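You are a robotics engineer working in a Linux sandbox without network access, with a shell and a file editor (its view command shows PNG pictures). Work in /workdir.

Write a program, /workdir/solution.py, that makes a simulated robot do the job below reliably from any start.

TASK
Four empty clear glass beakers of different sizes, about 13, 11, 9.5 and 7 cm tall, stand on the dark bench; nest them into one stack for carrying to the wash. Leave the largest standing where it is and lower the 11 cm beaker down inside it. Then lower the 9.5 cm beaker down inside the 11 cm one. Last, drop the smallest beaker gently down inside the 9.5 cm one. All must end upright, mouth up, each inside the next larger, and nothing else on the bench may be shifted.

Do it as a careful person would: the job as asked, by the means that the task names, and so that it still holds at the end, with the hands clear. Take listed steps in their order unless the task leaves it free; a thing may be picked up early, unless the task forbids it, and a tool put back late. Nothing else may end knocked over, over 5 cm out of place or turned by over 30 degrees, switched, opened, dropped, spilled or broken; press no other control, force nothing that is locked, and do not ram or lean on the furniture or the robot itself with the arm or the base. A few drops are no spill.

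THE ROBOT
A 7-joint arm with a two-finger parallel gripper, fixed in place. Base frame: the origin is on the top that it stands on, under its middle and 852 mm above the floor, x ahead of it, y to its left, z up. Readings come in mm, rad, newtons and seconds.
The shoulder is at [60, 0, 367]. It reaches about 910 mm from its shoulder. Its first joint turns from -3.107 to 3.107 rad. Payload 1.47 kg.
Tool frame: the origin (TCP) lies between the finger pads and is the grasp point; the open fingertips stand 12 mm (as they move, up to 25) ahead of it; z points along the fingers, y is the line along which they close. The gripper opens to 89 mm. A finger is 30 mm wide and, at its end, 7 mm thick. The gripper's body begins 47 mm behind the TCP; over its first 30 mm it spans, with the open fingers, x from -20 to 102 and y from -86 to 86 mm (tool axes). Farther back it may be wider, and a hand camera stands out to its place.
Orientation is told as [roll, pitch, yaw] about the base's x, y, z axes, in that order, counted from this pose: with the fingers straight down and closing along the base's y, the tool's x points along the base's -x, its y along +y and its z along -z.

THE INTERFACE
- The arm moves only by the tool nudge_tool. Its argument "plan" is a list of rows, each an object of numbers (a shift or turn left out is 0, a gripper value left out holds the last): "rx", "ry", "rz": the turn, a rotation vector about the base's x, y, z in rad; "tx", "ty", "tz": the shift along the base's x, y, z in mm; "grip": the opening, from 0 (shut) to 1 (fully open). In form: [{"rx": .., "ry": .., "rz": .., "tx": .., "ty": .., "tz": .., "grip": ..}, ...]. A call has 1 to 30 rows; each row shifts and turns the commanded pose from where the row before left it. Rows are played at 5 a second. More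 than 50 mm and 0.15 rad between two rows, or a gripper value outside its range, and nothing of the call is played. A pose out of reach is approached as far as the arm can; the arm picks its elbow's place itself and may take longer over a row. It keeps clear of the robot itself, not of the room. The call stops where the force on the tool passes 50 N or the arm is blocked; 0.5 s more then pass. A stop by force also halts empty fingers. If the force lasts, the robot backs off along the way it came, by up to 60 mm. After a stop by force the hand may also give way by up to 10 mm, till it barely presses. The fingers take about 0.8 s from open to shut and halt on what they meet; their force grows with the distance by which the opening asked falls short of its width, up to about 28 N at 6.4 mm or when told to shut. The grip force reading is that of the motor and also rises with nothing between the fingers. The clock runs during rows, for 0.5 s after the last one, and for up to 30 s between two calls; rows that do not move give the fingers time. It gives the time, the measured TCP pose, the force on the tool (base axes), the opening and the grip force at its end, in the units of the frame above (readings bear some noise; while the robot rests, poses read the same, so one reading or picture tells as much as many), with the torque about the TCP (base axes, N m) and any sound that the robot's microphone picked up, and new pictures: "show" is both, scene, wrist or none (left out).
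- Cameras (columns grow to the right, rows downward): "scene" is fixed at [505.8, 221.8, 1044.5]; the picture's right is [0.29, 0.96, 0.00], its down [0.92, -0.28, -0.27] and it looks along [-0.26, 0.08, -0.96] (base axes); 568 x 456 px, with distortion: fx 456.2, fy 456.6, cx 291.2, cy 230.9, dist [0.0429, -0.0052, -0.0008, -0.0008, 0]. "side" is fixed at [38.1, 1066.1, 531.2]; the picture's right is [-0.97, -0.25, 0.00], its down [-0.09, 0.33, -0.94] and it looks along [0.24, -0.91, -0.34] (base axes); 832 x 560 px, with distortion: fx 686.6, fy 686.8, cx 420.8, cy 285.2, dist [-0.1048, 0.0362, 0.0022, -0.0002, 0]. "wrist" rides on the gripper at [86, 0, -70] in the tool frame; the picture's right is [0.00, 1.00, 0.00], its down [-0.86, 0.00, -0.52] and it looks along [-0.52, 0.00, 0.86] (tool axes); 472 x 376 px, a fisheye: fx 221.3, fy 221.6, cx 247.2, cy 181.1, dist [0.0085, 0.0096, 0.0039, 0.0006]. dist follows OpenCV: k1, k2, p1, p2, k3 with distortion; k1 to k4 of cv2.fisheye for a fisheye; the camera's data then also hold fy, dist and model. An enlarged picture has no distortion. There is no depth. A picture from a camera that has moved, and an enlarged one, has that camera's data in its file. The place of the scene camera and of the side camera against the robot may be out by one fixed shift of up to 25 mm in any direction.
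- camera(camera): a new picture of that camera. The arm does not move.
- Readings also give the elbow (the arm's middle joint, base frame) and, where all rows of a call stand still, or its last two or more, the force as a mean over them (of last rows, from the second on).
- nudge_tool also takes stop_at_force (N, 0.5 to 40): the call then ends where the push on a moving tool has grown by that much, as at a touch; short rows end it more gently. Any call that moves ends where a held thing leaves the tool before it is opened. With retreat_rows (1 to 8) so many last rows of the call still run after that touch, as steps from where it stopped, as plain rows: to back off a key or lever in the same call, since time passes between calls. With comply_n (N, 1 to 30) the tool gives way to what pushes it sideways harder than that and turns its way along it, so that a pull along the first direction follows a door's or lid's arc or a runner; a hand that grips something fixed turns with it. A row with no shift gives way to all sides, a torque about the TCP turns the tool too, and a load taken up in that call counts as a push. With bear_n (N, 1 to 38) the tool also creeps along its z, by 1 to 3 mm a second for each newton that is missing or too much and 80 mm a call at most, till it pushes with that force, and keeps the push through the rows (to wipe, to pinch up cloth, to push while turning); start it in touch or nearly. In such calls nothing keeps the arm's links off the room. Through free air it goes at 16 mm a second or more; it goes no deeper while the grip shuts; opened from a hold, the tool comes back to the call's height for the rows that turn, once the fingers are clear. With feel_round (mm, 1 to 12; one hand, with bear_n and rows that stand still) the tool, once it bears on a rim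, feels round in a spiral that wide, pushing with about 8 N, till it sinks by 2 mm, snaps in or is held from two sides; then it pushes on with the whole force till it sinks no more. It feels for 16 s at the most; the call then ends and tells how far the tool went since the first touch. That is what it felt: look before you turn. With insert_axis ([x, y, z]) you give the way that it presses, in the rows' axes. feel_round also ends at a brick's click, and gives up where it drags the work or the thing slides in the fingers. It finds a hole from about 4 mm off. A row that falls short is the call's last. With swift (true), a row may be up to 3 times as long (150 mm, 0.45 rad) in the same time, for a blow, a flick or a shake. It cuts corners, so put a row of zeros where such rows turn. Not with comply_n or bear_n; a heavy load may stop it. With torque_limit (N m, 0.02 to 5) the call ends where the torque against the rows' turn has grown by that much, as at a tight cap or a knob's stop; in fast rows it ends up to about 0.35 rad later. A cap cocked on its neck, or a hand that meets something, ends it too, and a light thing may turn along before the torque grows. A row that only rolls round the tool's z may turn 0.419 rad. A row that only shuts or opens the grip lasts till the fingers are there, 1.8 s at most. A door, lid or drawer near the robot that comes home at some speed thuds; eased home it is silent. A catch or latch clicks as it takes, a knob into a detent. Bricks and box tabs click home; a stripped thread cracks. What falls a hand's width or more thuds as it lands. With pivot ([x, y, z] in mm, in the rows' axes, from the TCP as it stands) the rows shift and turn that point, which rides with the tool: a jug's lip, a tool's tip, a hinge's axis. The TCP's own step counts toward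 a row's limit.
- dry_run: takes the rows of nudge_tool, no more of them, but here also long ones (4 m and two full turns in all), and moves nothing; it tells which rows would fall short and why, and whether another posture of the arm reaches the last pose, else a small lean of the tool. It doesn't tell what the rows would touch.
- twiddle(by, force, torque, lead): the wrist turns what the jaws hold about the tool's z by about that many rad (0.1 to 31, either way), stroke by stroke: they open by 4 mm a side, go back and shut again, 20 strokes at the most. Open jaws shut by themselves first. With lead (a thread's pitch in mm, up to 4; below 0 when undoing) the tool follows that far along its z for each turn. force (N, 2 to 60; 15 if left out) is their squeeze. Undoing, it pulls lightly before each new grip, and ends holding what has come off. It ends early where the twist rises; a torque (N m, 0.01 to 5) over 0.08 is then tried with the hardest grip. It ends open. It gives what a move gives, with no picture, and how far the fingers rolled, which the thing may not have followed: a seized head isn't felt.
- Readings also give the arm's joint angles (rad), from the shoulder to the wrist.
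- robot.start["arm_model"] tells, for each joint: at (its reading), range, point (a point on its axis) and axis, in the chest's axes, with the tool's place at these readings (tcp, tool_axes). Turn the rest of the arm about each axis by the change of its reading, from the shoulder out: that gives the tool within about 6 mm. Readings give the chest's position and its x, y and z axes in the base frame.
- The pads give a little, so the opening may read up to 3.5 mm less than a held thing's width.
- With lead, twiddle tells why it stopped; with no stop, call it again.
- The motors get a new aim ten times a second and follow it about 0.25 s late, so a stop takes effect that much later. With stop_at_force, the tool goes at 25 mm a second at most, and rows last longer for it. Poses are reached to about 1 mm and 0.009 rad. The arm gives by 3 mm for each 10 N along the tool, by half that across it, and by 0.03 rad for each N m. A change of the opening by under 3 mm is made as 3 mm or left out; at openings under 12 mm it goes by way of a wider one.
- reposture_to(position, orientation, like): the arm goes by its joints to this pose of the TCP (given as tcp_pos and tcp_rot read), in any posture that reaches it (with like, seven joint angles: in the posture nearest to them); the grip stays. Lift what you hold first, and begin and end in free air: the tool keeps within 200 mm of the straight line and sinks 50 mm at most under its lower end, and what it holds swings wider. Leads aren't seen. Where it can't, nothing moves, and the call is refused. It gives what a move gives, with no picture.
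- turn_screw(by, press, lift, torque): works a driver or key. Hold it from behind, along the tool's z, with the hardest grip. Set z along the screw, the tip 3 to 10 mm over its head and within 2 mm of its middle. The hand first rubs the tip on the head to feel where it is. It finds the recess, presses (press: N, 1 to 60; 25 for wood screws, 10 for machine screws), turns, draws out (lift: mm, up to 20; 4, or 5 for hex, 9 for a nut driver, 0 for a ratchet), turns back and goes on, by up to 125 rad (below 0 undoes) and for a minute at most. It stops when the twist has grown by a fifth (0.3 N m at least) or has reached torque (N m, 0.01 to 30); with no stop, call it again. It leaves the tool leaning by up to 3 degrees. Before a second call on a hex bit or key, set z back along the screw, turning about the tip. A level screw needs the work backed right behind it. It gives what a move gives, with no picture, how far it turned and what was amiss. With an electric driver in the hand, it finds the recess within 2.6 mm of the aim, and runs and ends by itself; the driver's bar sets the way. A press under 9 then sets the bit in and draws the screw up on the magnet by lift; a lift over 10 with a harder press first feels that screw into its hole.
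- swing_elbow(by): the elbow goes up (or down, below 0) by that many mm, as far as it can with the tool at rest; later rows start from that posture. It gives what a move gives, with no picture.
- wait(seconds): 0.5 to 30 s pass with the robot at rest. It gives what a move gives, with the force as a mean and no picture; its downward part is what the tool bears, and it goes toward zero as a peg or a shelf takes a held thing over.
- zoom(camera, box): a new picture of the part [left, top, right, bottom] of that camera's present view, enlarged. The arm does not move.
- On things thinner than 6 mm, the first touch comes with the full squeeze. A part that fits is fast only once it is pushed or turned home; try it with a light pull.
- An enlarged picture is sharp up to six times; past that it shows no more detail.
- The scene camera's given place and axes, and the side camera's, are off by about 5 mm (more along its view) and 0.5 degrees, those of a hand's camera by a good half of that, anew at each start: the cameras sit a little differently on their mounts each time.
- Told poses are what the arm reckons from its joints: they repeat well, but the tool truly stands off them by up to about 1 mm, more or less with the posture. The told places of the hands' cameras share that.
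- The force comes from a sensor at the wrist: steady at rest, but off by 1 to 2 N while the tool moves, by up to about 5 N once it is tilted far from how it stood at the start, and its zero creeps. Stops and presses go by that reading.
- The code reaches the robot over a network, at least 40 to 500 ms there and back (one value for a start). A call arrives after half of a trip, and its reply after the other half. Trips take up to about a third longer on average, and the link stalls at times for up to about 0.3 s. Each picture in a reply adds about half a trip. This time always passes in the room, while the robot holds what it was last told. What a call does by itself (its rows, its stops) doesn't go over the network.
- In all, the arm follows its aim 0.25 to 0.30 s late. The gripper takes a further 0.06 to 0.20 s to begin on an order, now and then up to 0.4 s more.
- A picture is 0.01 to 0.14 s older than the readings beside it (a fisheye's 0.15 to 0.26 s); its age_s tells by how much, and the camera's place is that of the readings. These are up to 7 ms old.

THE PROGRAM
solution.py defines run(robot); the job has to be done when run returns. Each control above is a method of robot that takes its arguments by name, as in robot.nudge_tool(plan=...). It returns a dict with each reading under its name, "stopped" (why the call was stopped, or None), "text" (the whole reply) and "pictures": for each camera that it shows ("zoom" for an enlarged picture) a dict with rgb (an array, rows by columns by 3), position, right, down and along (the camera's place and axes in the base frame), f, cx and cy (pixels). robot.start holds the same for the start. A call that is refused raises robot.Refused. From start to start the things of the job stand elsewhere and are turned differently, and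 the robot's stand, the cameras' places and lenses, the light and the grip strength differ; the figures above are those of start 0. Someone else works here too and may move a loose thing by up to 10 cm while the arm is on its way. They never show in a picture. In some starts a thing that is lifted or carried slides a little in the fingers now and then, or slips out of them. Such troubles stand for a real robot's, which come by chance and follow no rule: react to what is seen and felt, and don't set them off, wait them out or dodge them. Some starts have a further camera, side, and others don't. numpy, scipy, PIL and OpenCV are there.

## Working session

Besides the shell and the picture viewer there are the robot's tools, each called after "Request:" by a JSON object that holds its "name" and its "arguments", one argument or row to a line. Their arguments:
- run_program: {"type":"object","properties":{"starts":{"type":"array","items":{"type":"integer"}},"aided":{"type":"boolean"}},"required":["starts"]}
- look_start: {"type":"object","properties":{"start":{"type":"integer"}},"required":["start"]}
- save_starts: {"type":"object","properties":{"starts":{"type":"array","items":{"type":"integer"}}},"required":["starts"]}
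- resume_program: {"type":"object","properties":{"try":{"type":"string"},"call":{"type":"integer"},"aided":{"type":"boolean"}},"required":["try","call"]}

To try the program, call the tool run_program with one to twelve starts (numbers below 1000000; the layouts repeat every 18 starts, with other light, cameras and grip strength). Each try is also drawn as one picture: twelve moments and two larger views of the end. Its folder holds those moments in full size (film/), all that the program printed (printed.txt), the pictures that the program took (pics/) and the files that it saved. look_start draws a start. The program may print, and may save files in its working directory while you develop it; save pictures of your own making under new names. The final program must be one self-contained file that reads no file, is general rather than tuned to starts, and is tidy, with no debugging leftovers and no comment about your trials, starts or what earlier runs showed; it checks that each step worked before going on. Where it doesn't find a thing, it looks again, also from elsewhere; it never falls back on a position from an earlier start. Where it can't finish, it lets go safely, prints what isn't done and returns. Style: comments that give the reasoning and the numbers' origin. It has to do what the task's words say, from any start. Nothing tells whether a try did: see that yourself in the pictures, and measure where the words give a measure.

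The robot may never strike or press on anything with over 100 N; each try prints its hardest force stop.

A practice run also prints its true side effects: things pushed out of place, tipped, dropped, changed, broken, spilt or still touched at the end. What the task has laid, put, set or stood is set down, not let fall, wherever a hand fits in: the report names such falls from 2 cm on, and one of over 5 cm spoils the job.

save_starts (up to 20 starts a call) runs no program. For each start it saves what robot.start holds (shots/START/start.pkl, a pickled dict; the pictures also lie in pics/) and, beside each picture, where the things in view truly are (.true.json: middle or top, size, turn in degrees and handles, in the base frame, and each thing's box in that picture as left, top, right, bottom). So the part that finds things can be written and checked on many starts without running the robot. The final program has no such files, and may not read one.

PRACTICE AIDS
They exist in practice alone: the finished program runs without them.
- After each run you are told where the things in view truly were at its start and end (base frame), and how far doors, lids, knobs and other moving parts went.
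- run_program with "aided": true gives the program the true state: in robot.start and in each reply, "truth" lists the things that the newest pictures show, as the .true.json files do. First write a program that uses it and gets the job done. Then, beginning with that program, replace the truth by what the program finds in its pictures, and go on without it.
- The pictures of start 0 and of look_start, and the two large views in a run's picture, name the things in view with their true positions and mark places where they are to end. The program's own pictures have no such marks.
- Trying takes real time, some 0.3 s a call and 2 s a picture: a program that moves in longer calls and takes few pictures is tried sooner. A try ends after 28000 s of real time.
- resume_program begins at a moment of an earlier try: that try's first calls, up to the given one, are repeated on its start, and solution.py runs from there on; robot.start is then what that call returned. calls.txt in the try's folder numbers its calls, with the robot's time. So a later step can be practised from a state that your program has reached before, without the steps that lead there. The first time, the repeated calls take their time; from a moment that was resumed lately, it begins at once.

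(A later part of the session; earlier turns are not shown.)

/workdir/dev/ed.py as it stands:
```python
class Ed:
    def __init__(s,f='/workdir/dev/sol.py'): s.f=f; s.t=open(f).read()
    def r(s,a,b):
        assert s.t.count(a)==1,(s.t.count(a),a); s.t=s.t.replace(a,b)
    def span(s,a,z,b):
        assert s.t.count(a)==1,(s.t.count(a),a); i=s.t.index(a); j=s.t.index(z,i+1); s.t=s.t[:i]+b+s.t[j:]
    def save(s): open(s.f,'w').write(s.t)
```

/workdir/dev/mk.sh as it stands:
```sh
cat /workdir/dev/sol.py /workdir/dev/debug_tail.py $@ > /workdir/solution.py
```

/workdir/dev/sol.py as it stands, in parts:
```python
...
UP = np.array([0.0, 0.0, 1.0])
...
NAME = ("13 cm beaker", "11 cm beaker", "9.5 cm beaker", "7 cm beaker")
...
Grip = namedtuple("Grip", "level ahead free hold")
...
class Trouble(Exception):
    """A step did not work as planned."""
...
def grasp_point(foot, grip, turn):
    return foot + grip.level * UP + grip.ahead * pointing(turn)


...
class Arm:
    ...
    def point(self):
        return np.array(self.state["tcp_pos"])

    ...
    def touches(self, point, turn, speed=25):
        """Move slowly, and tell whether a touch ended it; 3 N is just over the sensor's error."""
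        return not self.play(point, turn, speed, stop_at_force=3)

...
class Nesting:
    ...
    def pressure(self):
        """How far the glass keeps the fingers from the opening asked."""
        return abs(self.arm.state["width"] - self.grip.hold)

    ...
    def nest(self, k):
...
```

```bash
cd /workdir && cp dev/sol_v3.py dev/sol.py && python - <<'E'
import sys; sys.path.insert(0,'/workdir/dev')
from ed import Ed
e=Ed()
e.r('''# Inside, the tips go 28 to 31 deep. Any shallower, the wall folds them inward and the
# hold is weak. They meet the glass at openings of 48, 37 and 21; `hold` is 5 past that.
INSIDE = {1: Grip(103, 0, 28, 53), 2: Grip(85, -4, 16, 42), 3: Grip(61, -6, 3, 26)}
''','''# Inside, the tips go 28 to 31 deep, where their backs lie flat on the wall. About 2 shallower,
# the wall folds them inward and the hold is weak; 2 deeper, the beaker can tilt on the knuckles.
# They meet the glass at openings of 48, 37 and 21; `hold` is 5 past that.
INSIDE = {1: Grip(103, 0, 28, 53), 2: Grip(85, -4, 16, 42), 3: Grip(61, -6, 3, 26)}
''')
e.r('''        self.roll = 0.4           #''','''        self.deeper = 0           # correction to the inside grips' depth, from how they have held
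        self.roll = 0.4           #''')
e.r('''        """How far the glass keeps the fingers from the opening asked: 2.5 in a weak hold, 4 or more in a firm one."""
''','''        """How far the glass keeps the fingers from the opening asked: under 1 with none, 2 to 6 in a hold."""
''')
e.r("return self.pressure() > 1.5 or","return self.pressure() > 1.2 or")
e.r('''        if self.pressure() < 1.5:
            raise Trouble(f"the fingers found no hold on the {NAME[k]}")
''','''        if self.pressure() < 2:
            self.deeper = min(self.deeper + 1.5, 4.5)
            raise Trouble(f"the fingers found no firm hold on the {NAME[k]}")
''')
e.r('''        if self.pressure() < 1.5:
            self.arm.touches(grasp, turn, speed=8)''','''        if self.pressure() < 1.2:
            self.arm.touches(grasp, turn, speed=8)''')
e.r('''        if self.arm.point[2] > end[2] + 17:
            raise Trouble(f"the {NAME[self.carried]} caught on the way down")
''','''        if self.arm.point[2] > end[2] + 17:
            raise self.tilted("caught on the way down")
''')
e.r('''            raise Trouble(f"the {NAME[k]} hangs askew")
''','''            raise self.tilted("hangs askew")
''')
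e.r('''    def lower(self, seat, turn):''','''    def tilted(self, sign):
        """The Trouble for a sign of tilt. Unfolded fingertips were too deep: the next grip is shallower."""
        if self.pressure() > 5:
            self.deeper -= 1.5
        return Trouble(f"the {NAME[self.carried]} {sign}")

    def lower(self, seat, turn):''')
e.r('''        grip, turn = INSIDE[k], turns[1]
''','''        grip, turn = INSIDE[k]._replace(level=INSIDE[k].level - self.deeper), turns[1]
''')
e.save()
E
cat > dev/hook4.py <<'E'

_cal=Nesting.calibrate
def _cal2(s):
    _cal(s); d=3.5 if s.feet[0][0]<300 and s.feet[0][1]>0 else -3
    s.bench+=d; s.feet={j:f+d*UP for j,f in s.feet.items()}; print('bench error injected',d)
Nesting.calibrate=_cal2
E
sh dev/mk.sh dev/hook4.py
```

```text
(no output)
```

Request:
{"name": "run_program", "arguments": {
  "starts": [69,81,80,77],
  "aided": true
}}

```text
start 69: the program ran to its end; ended at 222 s after 131 calls; force stops 0; side effects: none; picture: runs/029_start69/film.png
truly, at the start (base frame, mm): glass beaker middle [455.0, 504.0, 51.0], turned -145.0 degrees; beaker top [256.0, 123.0, -1.0], turned 121.0 degrees; dirty glass beaker middle [317.0, 571.0, 42.0], turned 141.0 degrees; beaker top [455.0, 504.0, -1.0], turned -145.0 degrees; glass beaker middle [518.0, 231.0, 30.0], turned 61.0 degrees; dirty beaker top [317.0, 571.0, -1.0], turned 141.0 degrees; glass beaker middle [256.0, 123.0, 59.0], turned 121.0 degrees
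truly, at the end (base frame, mm): glass beaker middle [256.0, 124.0, 55.0], turned -164.0 degrees; beaker top [255.0, 123.0, -1.0], turned 121.0 degrees; dirty glass beaker middle [256.0, 123.0, 50.0], turned 108.0 degrees; beaker top [256.0, 124.0, 3.0], turned -164.0 degrees; glass beaker middle [260.0, 123.0, 42.0], turned 60.0 degrees; dirty beaker top [256.0, 123.0, 7.0], turned 108.0 degrees; glass beaker middle [255.0, 123.0, 59.0], turned 121.0 degrees; ring binder middle [402.0, -110.0, 154.0], turned -134.0 degrees; ring binder middle [343.0, -171.0, 154.0], turned -134.0 degrees; ring binder middle [284.0, -233.0, 154.0], turned -134.0 degrees; pen middle [491.0, 12.0, 0.0], turned -44.0 degrees; ring binder middle [226.0, -294.0, 154.0], turned -134.0 degrees; safety goggles middle [638.0, 121.0, 32.0], turned -134.0 degrees
truly, parts that move: stapler arm turns from 0 (shut) to 9 (open) degrees: -0 at the start, -0 to -0 on the way, -0 at the end; sixth assay bench cabinet top drawer slides from 0 (shut) to 430 (open) mm: 0 at the start, 0 to 0 on the way, 0 at the end
bench error injected 3.5
Setback: the fingers found no firm hold on the 11 cm beaker.
All four beakers stand nested.

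start 81: the program ran to its end; ended at 273 s after 156 calls; force stops 0; side effects: none; picture: runs/029_start81/film.png
truly, at the start (base frame, mm): glass beaker middle [308.0, 520.0, 47.0], turned 72.0 degrees; beaker top [514.0, 457.0, -5.0], turned 102.0 degrees; dirty glass beaker middle [299.0, 260.0, 39.0], turned -120.0 degrees; beaker top [308.0, 520.0, -5.0], turned 72.0 degrees; glass beaker middle [681.0, 436.0, 26.0], turned -115.0 degrees; dirty beaker top [299.0, 260.0, -5.0], turned -120.0 degrees; ring binder middle [379.0, -136.0, 150.0], turned -136.0 degrees; tip box middle [566.0, 48.0, 673.0], turned -136.0 degrees; ring binder middle [318.0, -195.0, 150.0], turned -136.0 degrees; ring binder middle [258.0, -254.0, 150.0], turned -136.0 degrees; ring binder middle [197.0, -314.0, 150.0], turned -136.0 degrees; tip box middle [670.0, 152.0, 673.0], turned -139.0 degrees
truly, at the end (base frame, mm): glass beaker middle [513.0, 457.0, 51.0], turned 113.0 degrees; beaker top [513.0, 457.0, -5.0], turned 102.0 degrees; dirty glass beaker middle [513.0, 456.0, 47.0], turned -125.0 degrees; beaker top [513.0, 457.0, -1.0], turned 113.0 degrees; glass beaker middle [510.0, 458.0, 38.0], turned -101.0 degrees; dirty beaker top [513.0, 456.0, 3.0], turned -125.0 degrees; glass beaker middle [513.0, 457.0, 55.0], turned 102.0 degrees; rubber stamp middle [623.0, 545.0, 30.0], turned -136.0 degrees; batch card middle [523.0, 619.0, -8.0], turned -136.0 degrees; stapler arm middle [794.0, 296.0, 32.0], turned to -0.0 degrees (shut 0.0, open 9.0); stapler middle [795.0, 297.0, 7.0], turned -116.0 degrees; safety goggles middle [623.0, 88.0, 28.0], turned -136.0 degrees
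truly, parts that move: stapler arm turns from 0 (shut) to 9 (open) degrees: -0 at the start, -0 to -0 on the way, -0 at the end; sixth assay bench cabinet top drawer slides from 0 (shut) to 430 (open) mm: 0 at the start, 0 to 0 on the way, 0 at the end; fifth assay bench cabinet drawer slides from 0 (shut) to 430 (open) mm: 0 at the start, 0 to 0 on the way, 0 at the end
bench error injected -3
Setback: the 11 cm beaker caught on the way down.
All four beakers stand nested.

start 80: the program ran to its end; ended at 295 s after 153 calls; force stops 0; side effects: none; picture: runs/029_start80/film.png
truly, at the start (base frame, mm): glass beaker middle [434.0, -182.0, 49.0], turned -176.0 degrees; beaker top [273.0, -150.0, -3.0], turned -126.0 degrees; dirty glass beaker middle [733.0, -178.0, 41.0], turned 136.0 degrees; beaker top [434.0, -182.0, -3.0], turned -176.0 degrees; glass beaker middle [378.0, 67.0, 28.0], turned 154.0 degrees; dirty beaker top [733.0, -178.0, -3.0], turned 136.0 degrees; tip box middle [454.0, 287.0, 676.0], turned 0.0 degrees; glass beaker middle [273.0, -150.0, 57.0], turned -126.0 degrees
truly, at the end (base frame, mm): glass beaker middle [270.0, -149.0, 53.0], turned -138.0 degrees; beaker top [270.0, -148.0, -3.0], turned -127.0 degrees; dirty glass beaker middle [271.0, -148.0, 49.0], turned 115.0 degrees; beaker top [270.0, -149.0, 1.0], turned -138.0 degrees; glass beaker middle [268.0, -149.0, 40.0], turned 107.0 degrees; dirty beaker top [271.0, -148.0, 5.0], turned 115.0 degrees; glass beaker middle [270.0, -148.0, 57.0], turned -127.0 degrees; rubber stamp middle [169.0, 17.0, 32.0], turned 0.0 degrees; batch card middle [89.0, -154.0, -5.0], turned 0.0 degrees
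truly, parts that move: stapler arm turns from 0 (shut) to 9 (open) degrees: -0 at the start, -0 to -0 on the way, -0 at the end; sixth assay bench cabinet top drawer slides from 0 (shut) to 430 (open) mm: 0 at the start, 0 to 0 on the way, 0 at the end
bench error injected -3
Setback: the 11 cm beaker caught on the way down.
All four beakers stand nested.

start 77: the program ran to its end; ended at 275 s after 166 calls; force stops 0; side effects: none; picture: runs/029_start77/film.png
truly, at the start (base frame, mm): glass beaker middle [411.0, 361.0, 52.0], turned -85.0 degrees; beaker top [190.0, 261.0, 1.0], turned 9.0 degrees; dirty glass beaker middle [348.0, 212.0, 44.0], turned -47.0 degrees; beaker top [411.0, 361.0, 1.0], turned -85.0 degrees; glass beaker middle [630.0, 242.0, 32.0], turned 3.0 degrees; dirty beaker top [348.0, 212.0, 1.0], turned -47.0 degrees; glass beaker middle [190.0, 261.0, 60.0], turned 9.0 degrees
truly, at the end (base frame, mm): glass beaker middle [189.0, 262.0, 56.0], turned -67.0 degrees; beaker top [189.0, 261.0, 1.0], turned 9.0 degrees; dirty glass beaker middle [188.0, 263.0, 52.0], turned -21.0 degrees; beaker top [189.0, 262.0, 5.0], turned -67.0 degrees; glass beaker middle [186.0, 263.0, 44.0], turned 46.0 degrees; dirty beaker top [188.0, 263.0, 9.0], turned -21.0 degrees; glass beaker middle [189.0, 261.0, 60.0], turned 9.0 degrees
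truly, parts that move: stapler arm turns from 0 (shut) to 9 (open) degrees: -0 at the start, -0 to -0 on the way, -0 at the end; sixth assay bench cabinet top drawer slides from 0 (shut) to 430 (open) mm: 0 at the start, 0 to 0 on the way, 0 at the end
bench error injected 3.5
Setback: the fingers found no firm hold on the 7 cm beaker.
Setback: the fingers found no firm hold on the 7 cm beaker.
All four beakers stand nested.
```

```bash
cd /workdir && grep -B1 -A1 "span120" runs/0{19,20,21,23,24,25,27}*/log.txt | grep " fit " | cut -c6-120 | head -30; echo; grep -h "span36" runs/0{21,23,24,25,27}*/log.txt | sed 's/.* d\[//; s/\] s/ /' | awk '{d=sqrt($1*$1+$2*$2); if(d>22) printf "%.0f(%s) ",d,$4}'
```

```text
020_start47/log.txt- 202.2 fit k2 span36 [123.1 354.7  -6. ] d[-2.6 19.5 -1.7] s0.14
020_start47/log.txt: 202.2 fit k2 span120 [183.9 396.5  -2.7] d[58.2 61.3  1.6] s0.83
020_start47/log.txt- 299.0 fit k0 span36 [395.9 319.   -3.9] d[ 36.8 -32.8   0.4] s0.14
020_start47/log.txt: 299.0 fit k0 span120 [298.2 288.8  -2.2] d[-61.  -63.    2.1] s0.83

24(0.93) 22(0.59) 24(0.93) 22(0.66) 25(0.57) 30(0.67) 28(0.72) 27(0.76) 24(0.75) 25(0.82) 26(0.78) 
```

```bash
cd /workdir && for s in 025_start68 025_start70 027_start80 025_start72; do echo $s; grep -n "play\|straighten" runs/$s/log.txt | head -8 | sed 's/err\[[^]]*\]//' | cut -c1-100; done; grep -n "el-1[0-9][0-9]\| sh[0-9] " runs/02[57]*/log.txt | sed 's/err\[[^]]*\]//' | cut -c6-120
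```

```text
025_start68
2:   7.2 play [360.2 140.  392.1]  sh9 w88.7 el-100 F[0.2, -0.4, -0.4]   
3:  10.5 straighten q3 -0.52 -0.04 d0.3 
4:  11.7 play [340.2 187.1 392.1]  sh42 w88.7 el5 F[0.1, -0.3, -0.2]   
5:  12.9 play [320.1 234.2 392.1]  sh77 w88.7 el12 F[0.1, -0.3, -0.1]   
6:  17.8 play [446.4 347.9 290. ]  sh113 w88.7 el-12 F[0.0, 0.0, -0.2]   
7:  18.9 straighten q3 0.25 0.04 d0.5 
10:  20.9 play [394.8 220.  290.2]  sh97 w88.7 el-1 F[0.0, 0.0, -0.3]   
11:  22.9 play [343.  92. 290.]  sh73 w88.7 el-32 F[0.2, 0.0, -0.2]   
025_start70
2:   6.6 play [364.3  94.  411.2]  sh6 w88.8 el-80 F[0.1, 0.1, 0.1]   
3:   8.8 straighten q3 -0.39 -0.05 d0.9 
4:  10.2 play [338.  168.6 411.2]  sh52 w88.8 el8 F[0.3, -0.1, 0.0]   
5:  11.6 play [311.8 243.1 411.2]  sh100 w88.8 el20 F[-0.1, -0.2, -0.2]   
6:  16.9 play [434.1 361.2 290. ]  sh153 w88.8 el-18 F[0.2, 0.0, 0.0]   
7:  18.0 straighten q3 0.33 0.06 d0.4 
10:  20.1 play [541. 281. 290.]  sh80 w88.8 el5 F[0.4, 0.1, 0.0]   
14:  22.3 play [452.7 201.6 289.9]  sh87 w88.8 el-2 F[0.0, -0.2, -0.3]   
027_start80
2:   8.3 play [459.3 -27.9 412.8]  sh175 w88.8 el-157 F[0.1, -0.2, 0.2]   
3:  11.6 straighten q3 -1.01 -0.03 d1.3 
4:  13.0 play [434.5  -7.8 412.8]  sh164 w88.8 el-2 F[0.2, -0.3, 0.1]   
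5:  14.4 play [409.8  12.2 412.8]  sh152 w88.8 el2 F[0.2, 0.0, 0.1]   
6:  19.6 play [579.7  18.1 290. ]  sh144 w88.8 el-7 F[-0.1, -0.2, 0.0]   
9:  22.0 play [656.4 -73.4 290. ]  sh156 w88.8 el-4 F[0.1, 0.0, 0.1]   
10:  24.0 play [ 733.  -165.4  290. ]  sh217 w88.8 el2 F[0.0, 0.0, 0.2]   
14:  27.2 play [ 587.7 -170.2  290.2]  sh273 w88.8 el1 F[0.2, 0.0, 0.2]   
025_start72
2:   7.5 play [362.4 131.4 361.2]  sh33 w88.8 el-102 F[-0.2, 0.4, -0.1]   
3:   9.0 straighten q3 -0.55 -0.11 d0.3 
4:  10.3 play [341.2 182.8 361.2]  sh68 w88.8 el-6 F[-0.3, 0.2, 0.2]   
5:  11.7 play [320.1 234.2 361.2]  sh104 w88.8 el5 F[-0.2, 0.5, 0.0]   
6:  16.4 play [446.4 347.9 290. ]  sh143 w88.8 el-9 F[0.0, 0.2, 0.2]   
9:  18.7 play [350.5 254.3 289.6]  sh143 w88.8 el12 F[-0.4, 0.9, 0.3]   
10:  20.6 play [253. 161. 290.]  sh144 w88.8 el32 F[-0.2, 0.3, 0.1]   
14:  23.6 play [417.8 231.4 290. ]  sh115 w88.8 el4 F[-0.1, 0.3, 0.1]   
025_start68/log.txt:2:   7.2 play [360.2 140.  392.1]  sh9 w88.7 el-100 F[0.2, -0.4, -0.4]   
025_start70/log.txt:2:   6.6 play [364.3  94.  411.2]  sh6 w88.8 el-80 F[0.1, 0.1, 0.1]   
025_start72/log.txt:2:   7.5 play [362.4 131.4 361.2]  sh33 w88.8 el-102 F[-0.2, 0.4, -0.1]   
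025_start72/log.txt:47:  76.6 play [277.7 147.2 185. ]  sh126 w88.8 el-109 F[0.4, 0.7, 0.2]   
027_start80/log.txt:2:   8.3 play [459.3 -27.9 412.8]  sh175 w88.8 el-157 F[0.1, -0.2, 0.2]   
027_start81/log.txt:2:   6.2 play [317.7  83.4 438.9]  sh34 w88.8 el-105 F[-0.1, 0.0, 0.0]   
```

```bash
cd /workdir && python - <<'E'
import sys; sys.path.insert(0,'/workdir/dev')
from ed import Ed
e=Ed()
e.r('''        blobs = ndimage.label((high & (votes >= 3.5) & (votes > 5 * self.grey.sum(1))).reshape(len(self.XS), -1))[0].ravel()
''','''        solid = (votes >= 3.5) & (votes > 5 * self.grey.sum(1))
        blobs = ndimage.label((high & solid).reshape(len(self.XS), -1))[0].ravel()
''')
e.r('''    for job.roll in (0.4, -0.5, 1.2) * 4:
        try:
''','''    for roll in (0.4, -0.5, 1.2) * 4:
        job.roll = roll
        try:
''')
e.r('''        # Creep over the last 10. A touch well above them is one on the stack's mouth.
        end =''','''        end =''')
e.r('''        way = np.linspace(end + 10 * UP, end, 11)
''','''        way = np.linspace(end + 10 * UP, end, 11)  # the last 10, which are crept
''')
e.r('''        if self.arm.point[2] > end[2] + 17:
''','''        if self.arm.point[2] > end[2] + 17:  # a touch well above them is one on a rim
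''')
e.r('''    def nest(self, k):
''','''    def nest(self, k):
        """Take beaker k from inside, centre it over the stack's mouth and lower it in."""
''')
e.r('''        seat = grasp_point(self.feet[0] + self.mouth''','''        # Any tilt is shared between foot and lip, the foot counting a little more.
        seat = grasp_point(self.feet[0] + self.mouth''')
e.r('''        if self.pressure() < 2:
''','''        if self.pressure() < 2:  # the tips fold: the beaker stands lower than measured
''')
e.save()
E
awk 'length>120{print FILENAME": "FNR}' dev/sol.py; python -m pyflakes dev/sol.py 2>&1 | head; python - <<'E'
import ast,re,collections
t=open('/workdir/dev/sol.py').read(); tr=ast.parse(t)
names=[n.name for n in ast.walk(tr) if isinstance(n,(ast.FunctionDef,ast.ClassDef))]+[n.id for n in ast.walk(tr) if isinstance(n,ast.Name) and isinstance(n.ctx,ast.Store)]+[n.attr for n in ast.walk(tr) if isinstance(n,ast.Attribute) and isinstance(n.ctx,ast.Store)]
print('used once:',[n for n in set(names) if len(re.findall(r'\b'+n+r'\b',t))<2])
print(re.findall(r'.*(?:open\(|truth|DEBUG|trial|pickle|earlier|start \d).*',t))
E
cp dev/sol.py solution.py; md5sum solution.py
```

```text
python3.13: No module named pyflakes
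used once: []
[]
9d734a2bd79dca1c803ae28039b29152  solution.py
```

Request:
{"name": "run_program", "arguments": {
  "starts": [1008,1009,1010,1011,1012,1013,1014,1015,1016,1017,1018,1019]
}}

```text
start 1008: the program ran to its end; ended at 224 s after 135 calls; force stops 0; side effects: none; picture: runs/030_start1008/film.png
truly, at the start (base frame, mm): glass beaker middle [440.0, 356.0, 48.0], turned -153.0 degrees; beaker top [258.0, 157.0, -4.0], turned -27.0 degrees; dirty glass beaker middle [117.0, 297.0, 40.0], turned -122.0 degrees; beaker top [440.0, 356.0, -4.0], turned -153.0 degrees; glass beaker middle [594.0, 300.0, 27.0], turned 141.0 degrees; dirty beaker top [117.0, 297.0, -4.0], turned -122.0 degrees; glass beaker middle [258.0, 157.0, 56.0], turned -27.0 degrees; ring binder middle [418.0, -117.0, 151.0], turned -137.0 degrees; safety goggles middle [667.0, 100.0, 30.0], turned -137.0 degrees; pen middle [515.0, 0.0, -3.0], turned -47.0 degrees; ring binder middle [356.0, -174.0, 151.0], turned -137.0 degrees
truly, at the end (base frame, mm): glass beaker middle [257.0, 157.0, 52.0], turned -158.0 degrees; beaker top [258.0, 157.0, -4.0], turned -27.0 degrees; dirty glass beaker middle [257.0, 158.0, 48.0], turned -162.0 degrees; beaker top [257.0, 157.0, 0.0], turned -158.0 degrees; glass beaker middle [256.0, 158.0, 39.0], turned 150.0 degrees; dirty beaker top [257.0, 158.0, 4.0], turned -162.0 degrees; glass beaker middle [258.0, 157.0, 56.0], turned -27.0 degrees; ring binder middle [418.0, -117.0, 151.0], turned -137.0 degrees; ring binder middle [356.0, -174.0, 151.0], turned -137.0 degrees; ring binder middle [293.0, -232.0, 151.0], turned -137.0 degrees; pen middle [515.0, 0.0, -3.0], turned -47.0 degrees
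truly, parts that move: stapler arm turns from 0 (shut) to 9 (open) degrees: -0 at the start, -0 to -0 on the way, -0 at the end; sixth assay bench cabinet top drawer slides from 0 (shut) to 430 (open) mm: 0 at the start, 0 to 0 on the way, 0 at the end
All four beakers stand nested.

start 1009: the program ran to its end; ended at 233 s after 120 calls; force stops 0; side effects: none; picture: runs/030_start1009/film.png
truly, at the start (base frame, mm): glass beaker middle [326.0, 473.0, 46.0], turned 37.0 degrees; beaker top [559.0, 522.0, -5.0], turned -75.0 degrees; dirty glass beaker middle [293.0, 293.0, 38.0], turned 155.0 degrees; beaker top [326.0, 473.0, -5.0], turned 37.0 degrees; glass beaker middle [693.0, 423.0, 26.0], turned 39.0 degrees; dirty beaker top [293.0, 293.0, -5.0], turned 155.0 degrees
truly, at the end (base frame, mm): glass beaker middle [558.0, 522.0, 50.0], turned 23.0 degrees; beaker top [559.0, 522.0, -5.0], turned -75.0 degrees; dirty glass beaker middle [558.0, 522.0, 46.0], turned 149.0 degrees; beaker top [558.0, 522.0, -1.0], turned 23.0 degrees; glass beaker middle [559.0, 521.0, 38.0], turned 74.0 degrees; dirty beaker top [558.0, 522.0, 3.0], turned 149.0 degrees; glass beaker middle [559.0, 522.0, 54.0], turned -75.0 degrees; rubber stamp middle [705.0, 578.0, 30.0], turned -135.0 degrees; batch card middle [530.0, 644.0, -8.0], turned -135.0 degrees; stapler arm middle [803.0, 322.0, 32.0], turned to -0.0 degrees (shut 0.0, open 9.0); stapler middle [803.0, 324.0, 7.0], turned -115.0 degrees; gel imager power switch middle [874.0, 779.0, 169.0], turned to 10.0 degrees (shut -10.0, open 10.0)
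truly, parts that move: stapler arm turns from 0 (shut) to 9 (open) degrees: -0 at the start, -0 to -0 on the way, -0 at the end; gel imager power switch turns from -10 (shut) to 10 (open) degrees: 10 at the start, 10 to 10 on the way, 10 at the end; sixth assay bench cabinet top drawer slides from 0 (shut) to 430 (open) mm: 0 at the start, 0 to 0 on the way, 0 at the end; fifth assay bench cabinet drawer slides from 0 (shut) to 430 (open) mm: 0 at the start, 0 to 0 on the way, 0 at the end
All four beakers stand nested.

start 1010: the program ran to its end; ended at 232 s after 131 calls; force stops 0; side effects: none; picture: runs/030_start1010/film.png
truly, at the start (base frame, mm): glass beaker middle [387.0, 497.0, 48.0], turned -142.0 degrees; beaker top [385.0, 189.0, -3.0], turned -42.0 degrees; dirty glass beaker middle [289.0, 389.0, 40.0], turned -22.0 degrees; beaker top [387.0, 497.0, -3.0], turned -142.0 degrees; glass beaker middle [502.0, 294.0, 28.0], turned 13.0 degrees; dirty beaker top [289.0, 389.0, -3.0], turned -22.0 degrees; ring binder middle [372.0, -143.0, 152.0], turned -138.0 degrees; glass beaker middle [385.0, 189.0, 56.0], turned -42.0 degrees; ring binder middle [309.0, -200.0, 152.0], turned -138.0 degrees; pen middle [470.0, -28.0, -2.0], turned -48.0 degrees; safety goggles middle [624.0, 70.0, 30.0], turned -138.0 degrees; ring binder middle [246.0, -257.0, 152.0], turned -138.0 degrees
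truly, at the end (base frame, mm): glass beaker middle [385.0, 188.0, 52.0], turned -169.0 degrees; beaker top [385.0, 188.0, -3.0], turned -42.0 degrees; dirty glass beaker middle [385.0, 188.0, 48.0], turned -52.0 degrees; beaker top [385.0, 188.0, 1.0], turned -169.0 degrees; glass beaker middle [384.0, 190.0, 40.0], turned 13.0 degrees; dirty beaker top [385.0, 188.0, 5.0], turned -52.0 degrees; glass beaker middle [385.0, 188.0, 56.0], turned -42.0 degrees; safety goggles middle [624.0, 70.0, 30.0], turned -138.0 degrees; ring binder middle [372.0, -143.0, 152.0], turned -138.0 degrees; pen middle [470.0, -28.0, -2.0], turned -48.0 degrees; ring binder middle [309.0, -200.0, 152.0], turned -138.0 degrees
truly, parts that move: stapler arm turns from 0 (shut) to 9 (open) degrees: -0 at the start, -0 to -0 on the way, -0 at the end; sixth assay bench cabinet top drawer slides from 0 (shut) to 430 (open) mm: 0 at the start, 0 to 0 on the way, 0 at the end
All four beakers stand nested.

start 1011: the program ran to its end; ended at 191 s after 113 calls; force stops 0; side effects: none; picture: runs/030_start1011/film.png
truly, at the start (base frame, mm): glass beaker middle [613.0, 516.0, 47.0], turned -62.0 degrees; beaker top [400.0, 323.0, -4.0], turned -131.0 degrees; dirty glass beaker middle [579.0, 378.0, 39.0], turned -125.0 degrees; beaker top [613.0, 516.0, -4.0], turned -62.0 degrees; glass beaker middle [531.0, 161.0, 27.0], turned 160.0 degrees; dirty beaker top [579.0, 378.0, -4.0], turned -125.0 degrees; ring binder middle [435.0, -120.0, 151.0], turned -135.0 degrees; ring binder middle [376.0, -180.0, 151.0], turned -135.0 degrees; ring binder middle [316.0, -241.0, 151.0], turned -135.0 degrees; pen middle [527.0, 1.0, -3.0], turned -45.0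 degrees; safety goggles middle [675.0, 108.0, 29.0], turned -135.0 degrees
truly, at the end (base frame, mm): glass beaker middle [400.0, 324.0, 51.0], turned -62.0 degrees; beaker top [400.0, 324.0, -4.0], turned -131.0 degrees; dirty glass beaker middle [401.0, 324.0, 47.0], turned -117.0 degrees; beaker top [400.0, 324.0, 0.0], turned -62.0 degrees; glass beaker middle [404.0, 325.0, 39.0], turned -176.0 degrees; dirty beaker top [401.0, 324.0, 4.0], turned -117.0 degrees; glass beaker middle [400.0, 324.0, 55.0], turned -131.0 degrees; safety goggles middle [675.0, 108.0, 29.0], turned -135.0 degrees; pen middle [527.0, 1.0, -3.0], turned -45.0 degrees
truly, parts that move: stapler arm turns from 0 (shut) to 9 (open) degrees: -0 at the start, -0 to -0 on the way, -0 at the end; gel imager power switch turns from -10 (shut) to 10 (open) degrees: 10 at the start, 10 to 10 on the way, 10 at the end; fifth assay bench cabinet drawer slides from 0 (shut) to 430 (open) mm: 0 at the start, 0 to 0 on the way, 0 at the end
All four beakers stand nested.

start 1012: the program ran to its end; ended at 235 s after 130 calls; force stops 0; side effects: none; picture: runs/030_start1012/film.png
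truly, at the start (base frame, mm): glass beaker middle [514.0, 450.0, 50.0], turned -74.0 degrees; beaker top [411.0, 297.0, -2.0], turned 38.0 degrees; dirty glass beaker middle [161.0, 329.0, 42.0], turned -156.0 degrees; beaker top [514.0, 450.0, -2.0], turned -74.0 degrees; glass beaker middle [746.0, 417.0, 29.0], turned -178.0 degrees; dirty beaker top [161.0, 329.0, -2.0], turned -156.0 degrees; glass beaker middle [411.0, 297.0, 58.0], turned 38.0 degrees
truly, at the end (base frame, mm): glass beaker middle [409.0, 297.0, 54.0], turned -79.0 degrees; beaker top [410.0, 297.0, -2.0], turned 38.0 degrees; dirty glass beaker middle [409.0, 296.0, 50.0], turned 171.0 degrees; beaker top [409.0, 297.0, 2.0], turned -79.0 degrees; glass beaker middle [409.0, 295.0, 41.0], turned 171.0 degrees; dirty beaker top [409.0, 296.0, 6.0], turned 171.0 degrees; glass beaker middle [410.0, 297.0, 58.0], turned 38.0 degrees; safety goggles middle [675.0, 58.0, 31.0], turned -138.0 degrees; rubber stamp middle [693.0, 518.0, 33.0], turned -138.0 degrees
truly, parts that move: stapler arm turns from 0 (shut) to 9 (open) degrees: -0 at the start, -0 to -0 on the way, -0 at the end; gel imager power switch turns from -10 (shut) to 10 (open) degrees: 10 at the start, 10 to 10 on the way, 10 at the end; sixth assay bench cabinet top drawer slides from 0 (shut) to 430 (open) mm: 0 at the start, 0 to 0 on the way, 0 at the end; fifth assay bench cabinet drawer slides from 0 (shut) to 430 (open) mm: 0 at the start, 0 to 0 on the way, 0 at the end; gel imager drawer slides from 0 (shut) to 170 (open) mm: 0 at the start, 0 to 0 on the way, 0 at the end
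All four beakers stand nested.

start 1013: the program ran to its end; ended at 241 s after 113 calls; force stops 0; side effects: none; picture: runs/030_start1013/film.png
truly, at the start (base frame, mm): glass beaker middle [411.0, 361.0, 47.0], turned -85.0 degrees; beaker top [190.0, 261.0, -5.0], turned 9.0 degrees; dirty glass beaker middle [348.0, 212.0, 38.0], turned -47.0 degrees; beaker top [411.0, 361.0, -5.0], turned -85.0 degrees; glass beaker middle [630.0, 242.0, 26.0], turned 3.0 degrees; dirty beaker top [348.0, 212.0, -5.0], turned -47.0 degrees; glass beaker middle [190.0, 261.0, 55.0], turned 9.0 degrees; tip box middle [576.0, -29.0, 673.0], turned -141.0 degrees; tip box middle [688.0, 66.0, 673.0], turned -143.0 degrees
truly, at the end (base frame, mm): glass beaker middle [189.0, 260.0, 51.0], turned -67.0 degrees; beaker top [190.0, 261.0, -5.0], turned 9.0 degrees; dirty glass beaker middle [189.0, 259.0, 46.0], turned -20.0 degrees; beaker top [189.0, 260.0, -1.0], turned -67.0 degrees; glass beaker middle [188.0, 259.0, 38.0], turned 47.0 degrees; dirty beaker top [189.0, 259.0, 3.0], turned -20.0 degrees; glass beaker middle [190.0, 261.0, 55.0], turned 9.0 degrees
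truly, parts that move: stapler arm turns from 0 (shut) to 9 (open) degrees: -0 at the start, -0 to -0 on the way, -0 at the end; sixth assay bench cabinet top drawer slides from 0 (shut) to 430 (open) mm: 0 at the start, 0 to 0 on the way, 0 at the end
All four beakers stand nested.

start 1014: the program ran to its end; ended at 220 s after 114 calls; force stops 0; side effects: none; picture: runs/030_start1014/film.png
truly, at the start (base frame, mm): glass beaker middle [433.0, 511.0, 50.0], turned -43.0 degrees; beaker top [348.0, 200.0, -2.0], turned -127.0 degrees; dirty glass beaker middle [198.0, 348.0, 42.0], turned -56.0 degrees; beaker top [433.0, 511.0, -2.0], turned -43.0 degrees; glass beaker middle [568.0, 277.0, 29.0], turned -168.0 degrees; dirty beaker top [198.0, 348.0, -2.0], turned -56.0 degrees
truly, at the end (base frame, mm): glass beaker middle [346.0, 203.0, 54.0], turned -61.0 degrees; beaker top [346.0, 202.0, -2.0], turned -127.0 degrees; dirty glass beaker middle [345.0, 204.0, 50.0], turned -90.0 degrees; beaker top [346.0, 203.0, 2.0], turned -61.0 degrees; glass beaker middle [345.0, 206.0, 41.0], turned -161.0 degrees; dirty beaker top [345.0, 204.0, 6.0], turned -90.0 degrees; glass beaker middle [346.0, 202.0, 58.0], turned -127.0 degrees; ring binder middle [435.0, -120.0, 153.0], turned -134.0 degrees; pen middle [525.0, 1.0, -1.0], turned -44.0 degrees; ring binder middle [376.0, -181.0, 153.0], turned -134.0 degrees; safety goggles middle [672.0, 110.0, 32.0], turned -134.0 degrees
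truly, parts that move: stapler arm turns from 0 (shut) to 9 (open) degrees: -0 at the start, -0 to -0 on the way, -0 at the end; sixth assay bench cabinet top drawer slides from 0 (shut) to 430 (open) mm: 0 at the start, 0 to 0 on the way, 0 at the end
All four beakers stand nested.

start 1015: the program ran to its end; ended at 230 s after 130 calls; force stops 0; side effects: none; picture: runs/030_start1015/film.png
truly, at the start (base frame, mm): glass beaker middle [408.0, 399.0, 55.0], turned 122.0 degrees; beaker top [397.0, 227.0, 3.0], turned 40.0 degrees; dirty glass beaker middle [256.0, 473.0, 47.0], turned 180.0 degrees; beaker top [408.0, 399.0, 3.0], turned 122.0 degrees; glass beaker middle [515.0, 465.0, 34.0], turned -139.0 degrees; dirty beaker top [256.0, 473.0, 3.0], turned 180.0 degrees; glass beaker middle [397.0, 227.0, 63.0], turned 40.0 degrees; tip box middle [590.0, 62.0, 681.0], turned -138.0 degrees; ring binder middle [395.0, -115.0, 158.0], turned -138.0 degrees
truly, at the end (base frame, mm): glass beaker middle [395.0, 226.0, 59.0], turned 107.0 degrees; beaker top [396.0, 227.0, 3.0], turned 40.0 degrees; dirty glass beaker middle [394.0, 226.0, 55.0], turned 146.0 degrees; beaker top [395.0, 226.0, 7.0], turned 107.0 degrees; glass beaker middle [393.0, 227.0, 46.0], turned -149.0 degrees; dirty beaker top [394.0, 226.0, 11.0], turned 146.0 degrees; glass beaker middle [396.0, 227.0, 63.0], turned 40.0 degrees; safety goggles middle [647.0, 99.0, 36.0], turned -138.0 degrees; ring binder middle [395.0, -115.0, 158.0], turned -138.0 degrees; pen middle [493.0, 0.0, 4.0], turned -48.0 degrees; ring binder middle [332.0, -172.0, 158.0], turned -138.0 degrees
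truly, parts that move: stapler arm turns from 0 (shut) to 9 (open) degrees: -0 at the start, -0 to -0 on the way, -0 at the end; sixth assay bench cabinet top drawer slides from 0 (shut) to 430 (open) mm: 0 at the start, 0 to 0 on the way, 0 at the end; fifth assay bench cabinet drawer slides from 0 (shut) to 430 (open) mm: 0 at the start, 0 to 0 on the way, 0 at the end
All four beakers stand nested.

start 1016: the program ran to its end; ended at 230 s after 117 calls; force stops 0; side effects: none; picture: runs/030_start1016/film.png
truly, at the start (base frame, mm): glass beaker middle [434.0, -182.0, 54.0], turned -176.0 degrees; beaker top [273.0, -150.0, 3.0], turned -126.0 degrees; dirty glass beaker middle [733.0, -178.0, 46.0], turned 136.0 degrees; beaker top [434.0, -182.0, 3.0], turned -176.0 degrees; glass beaker middle [378.0, 67.0, 34.0], turned 154.0 degrees; dirty beaker top [733.0, -178.0, 3.0], turned 136.0 degrees; safety goggles middle [386.0, 298.0, 36.0], turned 0.0 degrees
truly, at the end (base frame, mm): glass beaker middle [273.0, -149.0, 58.0], turned 174.0 degrees; beaker top [273.0, -149.0, 3.0], turned -126.0 degrees; dirty glass beaker middle [273.0, -149.0, 54.0], turned 115.0 degrees; beaker top [273.0, -149.0, 7.0], turned 174.0 degrees; glass beaker middle [274.0, -150.0, 46.0], turned 110.0 degrees; dirty beaker top [273.0, -149.0, 11.0], turned 115.0 degrees; glass beaker middle [273.0, -149.0, 62.0], turned -126.0 degrees; rubber stamp middle [169.0, 17.0, 38.0], turned 0.0 degrees; batch card middle [89.0, -154.0, 0.0], turned 0.0 degrees
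truly, parts that move: stapler arm turns from 0 (shut) to 9 (open) degrees: -0 at the start, -0 to -0 on the way, -0 at the end; sixth assay bench cabinet top drawer slides from 0 (shut) to 430 (open) mm: 0 at the start, 0 to 0 on the way, 0 at the end
All four beakers stand nested.

start 1017: the program ran to its end; ended at 258 s after 128 calls; force stops 0; side effects: none; picture: runs/030_start1017/film.png
truly, at the start (base frame, mm): glass beaker middle [309.0, 520.0, 52.0], turned 72.0 degrees; beaker top [514.0, 456.0, 1.0], turned 102.0 degrees; dirty glass beaker middle [300.0, 260.0, 44.0], turned -120.0 degrees; beaker top [309.0, 520.0, 1.0], turned 72.0 degrees; glass beaker middle [681.0, 436.0, 32.0], turned -115.0 degrees; dirty beaker top [300.0, 260.0, 1.0], turned -120.0 degrees; ring binder middle [379.0, -136.0, 156.0], turned -136.0 degrees; safety goggles middle [623.0, 87.0, 34.0], turned -136.0 degrees; pen middle [473.0, -17.0, 2.0], turned -46.0 degrees; ring binder middle [318.0, -195.0, 156.0], turned -136.0 degrees; tip box middle [566.0, 48.0, 679.0], turned -136.0 degrees; tip box middle [670.0, 152.0, 679.0], turned -139.0 degrees; media bottle middle [447.0, -64.0, 736.0], turned -144.0 degrees; ring binder middle [258.0, -254.0, 156.0], turned -136.0 degrees
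truly, at the end (base frame, mm): glass beaker middle [514.0, 456.0, 56.0], turned 52.0 degrees; beaker top [514.0, 456.0, 1.0], turned 102.0 degrees; dirty glass beaker middle [513.0, 456.0, 52.0], turned -122.0 degrees; beaker top [514.0, 456.0, 5.0], turned 52.0 degrees; glass beaker middle [513.0, 458.0, 44.0], turned -107.0 degrees; dirty beaker top [513.0, 456.0, 9.0], turned -122.0 degrees; glass beaker middle [514.0, 456.0, 60.0], turned 102.0 degrees; rubber stamp middle [624.0, 545.0, 36.0], turned -136.0 degrees; batch card middle [523.0, 619.0, -2.0], turned -136.0 degrees; stapler arm middle [794.0, 296.0, 38.0], turned to -0.0 degrees (shut 0.0, open 9.0); stapler middle [795.0, 297.0, 13.0], turned -116.0 degrees; safety goggles middle [623.0, 87.0, 34.0], turned -136.0 degrees
truly, parts that move: stapler arm turns from 0 (shut) to 9 (open) degrees: -0 at the start, -0 to -0 on the way, -0 at the end; gel imager power switch turns from -10 (shut) to 10 (open) degrees: 10 at the start, 10 to 10 on the way, 10 at the end; sixth assay bench cabinet top drawer slides from 0 (shut) to 430 (open) mm: 0 at the start, 0 to 0 on the way, 0 at the end; fifth assay bench cabinet drawer slides from 0 (shut) to 430 (open) mm: 0 at the start, 0 to 0 on the way, 0 at the end
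All four beakers stand nested.

start 1018: the program ran to its end; ended at 195 s after 119 calls; force stops 0; side effects: none; picture: runs/030_start1018/film.png
truly, at the start (base frame, mm): glass beaker middle [568.0, 553.0, 48.0], turned -83.0 degrees; beaker top [354.0, 184.0, -4.0], turned -146.0 degrees; dirty glass beaker middle [110.0, 331.0, 40.0], turned 54.0 degrees; beaker top [568.0, 553.0, -4.0], turned -83.0 degrees; glass beaker middle [552.0, 305.0, 27.0], turned 177.0 degrees; dirty beaker top [110.0, 331.0, -4.0], turned 54.0 degrees
truly, at the end (base frame, mm): glass beaker middle [353.0, 185.0, 52.0], turned -97.0 degrees; beaker top [353.0, 185.0, -4.0], turned -146.0 degrees; dirty glass beaker middle [353.0, 186.0, 48.0], turned 5.0 degrees; beaker top [353.0, 185.0, 0.0], turned -97.0 degrees; glass beaker middle [355.0, 185.0, 39.0], turned 178.0 degrees; dirty beaker top [353.0, 186.0, 4.0], turned 5.0 degrees; glass beaker middle [353.0, 185.0, 56.0], turned -146.0 degrees; ring binder middle [407.0, -139.0, 151.0], turned -132.0 degrees; safety goggles middle [634.0, 101.0, 29.0], turned -132.0 degrees; pen middle [491.0, -14.0, -3.0], turned -42.0 degrees; ring binder middle [350.0, -202.0, 151.0], turned -132.0 degrees
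truly, parts that move: stapler arm turns from 0 (shut) to 9 (open) degrees: -0 at the start, -0 to -0 on the way, -0 at the end; sixth assay bench cabinet top drawer slides from 0 (shut) to 430 (open) mm: 0 at the start, 0 to 0 on the way, 0 at the end; fifth assay bench cabinet drawer slides from 0 (shut) to 430 (open) mm: 0 at the start, 0 to 0 on the way, 0 at the end
All four beakers stand nested.

start 1019: the program ran to its end; ended at 211 s after 114 calls; force stops 0; side effects: none; picture: runs/030_start1019/film.png
truly, at the start (base frame, mm): glass beaker middle [358.0, 482.0, 52.0], turned -13.0 degrees; beaker top [297.0, 289.0, 1.0], turned -20.0 degrees; dirty glass beaker middle [185.0, 396.0, 44.0], turned -102.0 degrees; beaker top [358.0, 482.0, 1.0], turned -13.0 degrees; glass beaker middle [644.0, 301.0, 32.0], turned 168.0 degrees; dirty beaker top [185.0, 396.0, 1.0], turned -102.0 degrees; glass beaker middle [297.0, 289.0, 60.0], turned -20.0 degrees
truly, at the end (base frame, mm): glass beaker middle [296.0, 288.0, 56.0], turned -20.0 degrees; beaker top [297.0, 289.0, 1.0], turned -20.0 degrees; dirty glass beaker middle [295.0, 288.0, 52.0], turned -125.0 degrees; beaker top [296.0, 288.0, 5.0], turned -20.0 degrees; glass beaker middle [292.0, 287.0, 44.0], turned -67.0 degrees; dirty beaker top [295.0, 288.0, 9.0], turned -125.0 degrees; glass beaker middle [297.0, 289.0, 60.0], turned -20.0 degrees; ring binder middle [396.0, -102.0, 156.0], turned -134.0 degrees; safety goggles middle [630.0, 130.0, 34.0], turned -134.0 degrees; pen middle [485.0, 20.0, 2.0], turned -44.0 degrees
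truly, parts that move: stapler arm turns from 0 (shut) to 9 (open) degrees: -0 at the start, -0 to -0 on the way, -0 at the end; sixth assay bench cabinet top drawer slides from 0 (shut) to 430 (open) mm: 0 at the start, 0 to 0 on the way, 0 at the end
All four beakers stand nested.
```

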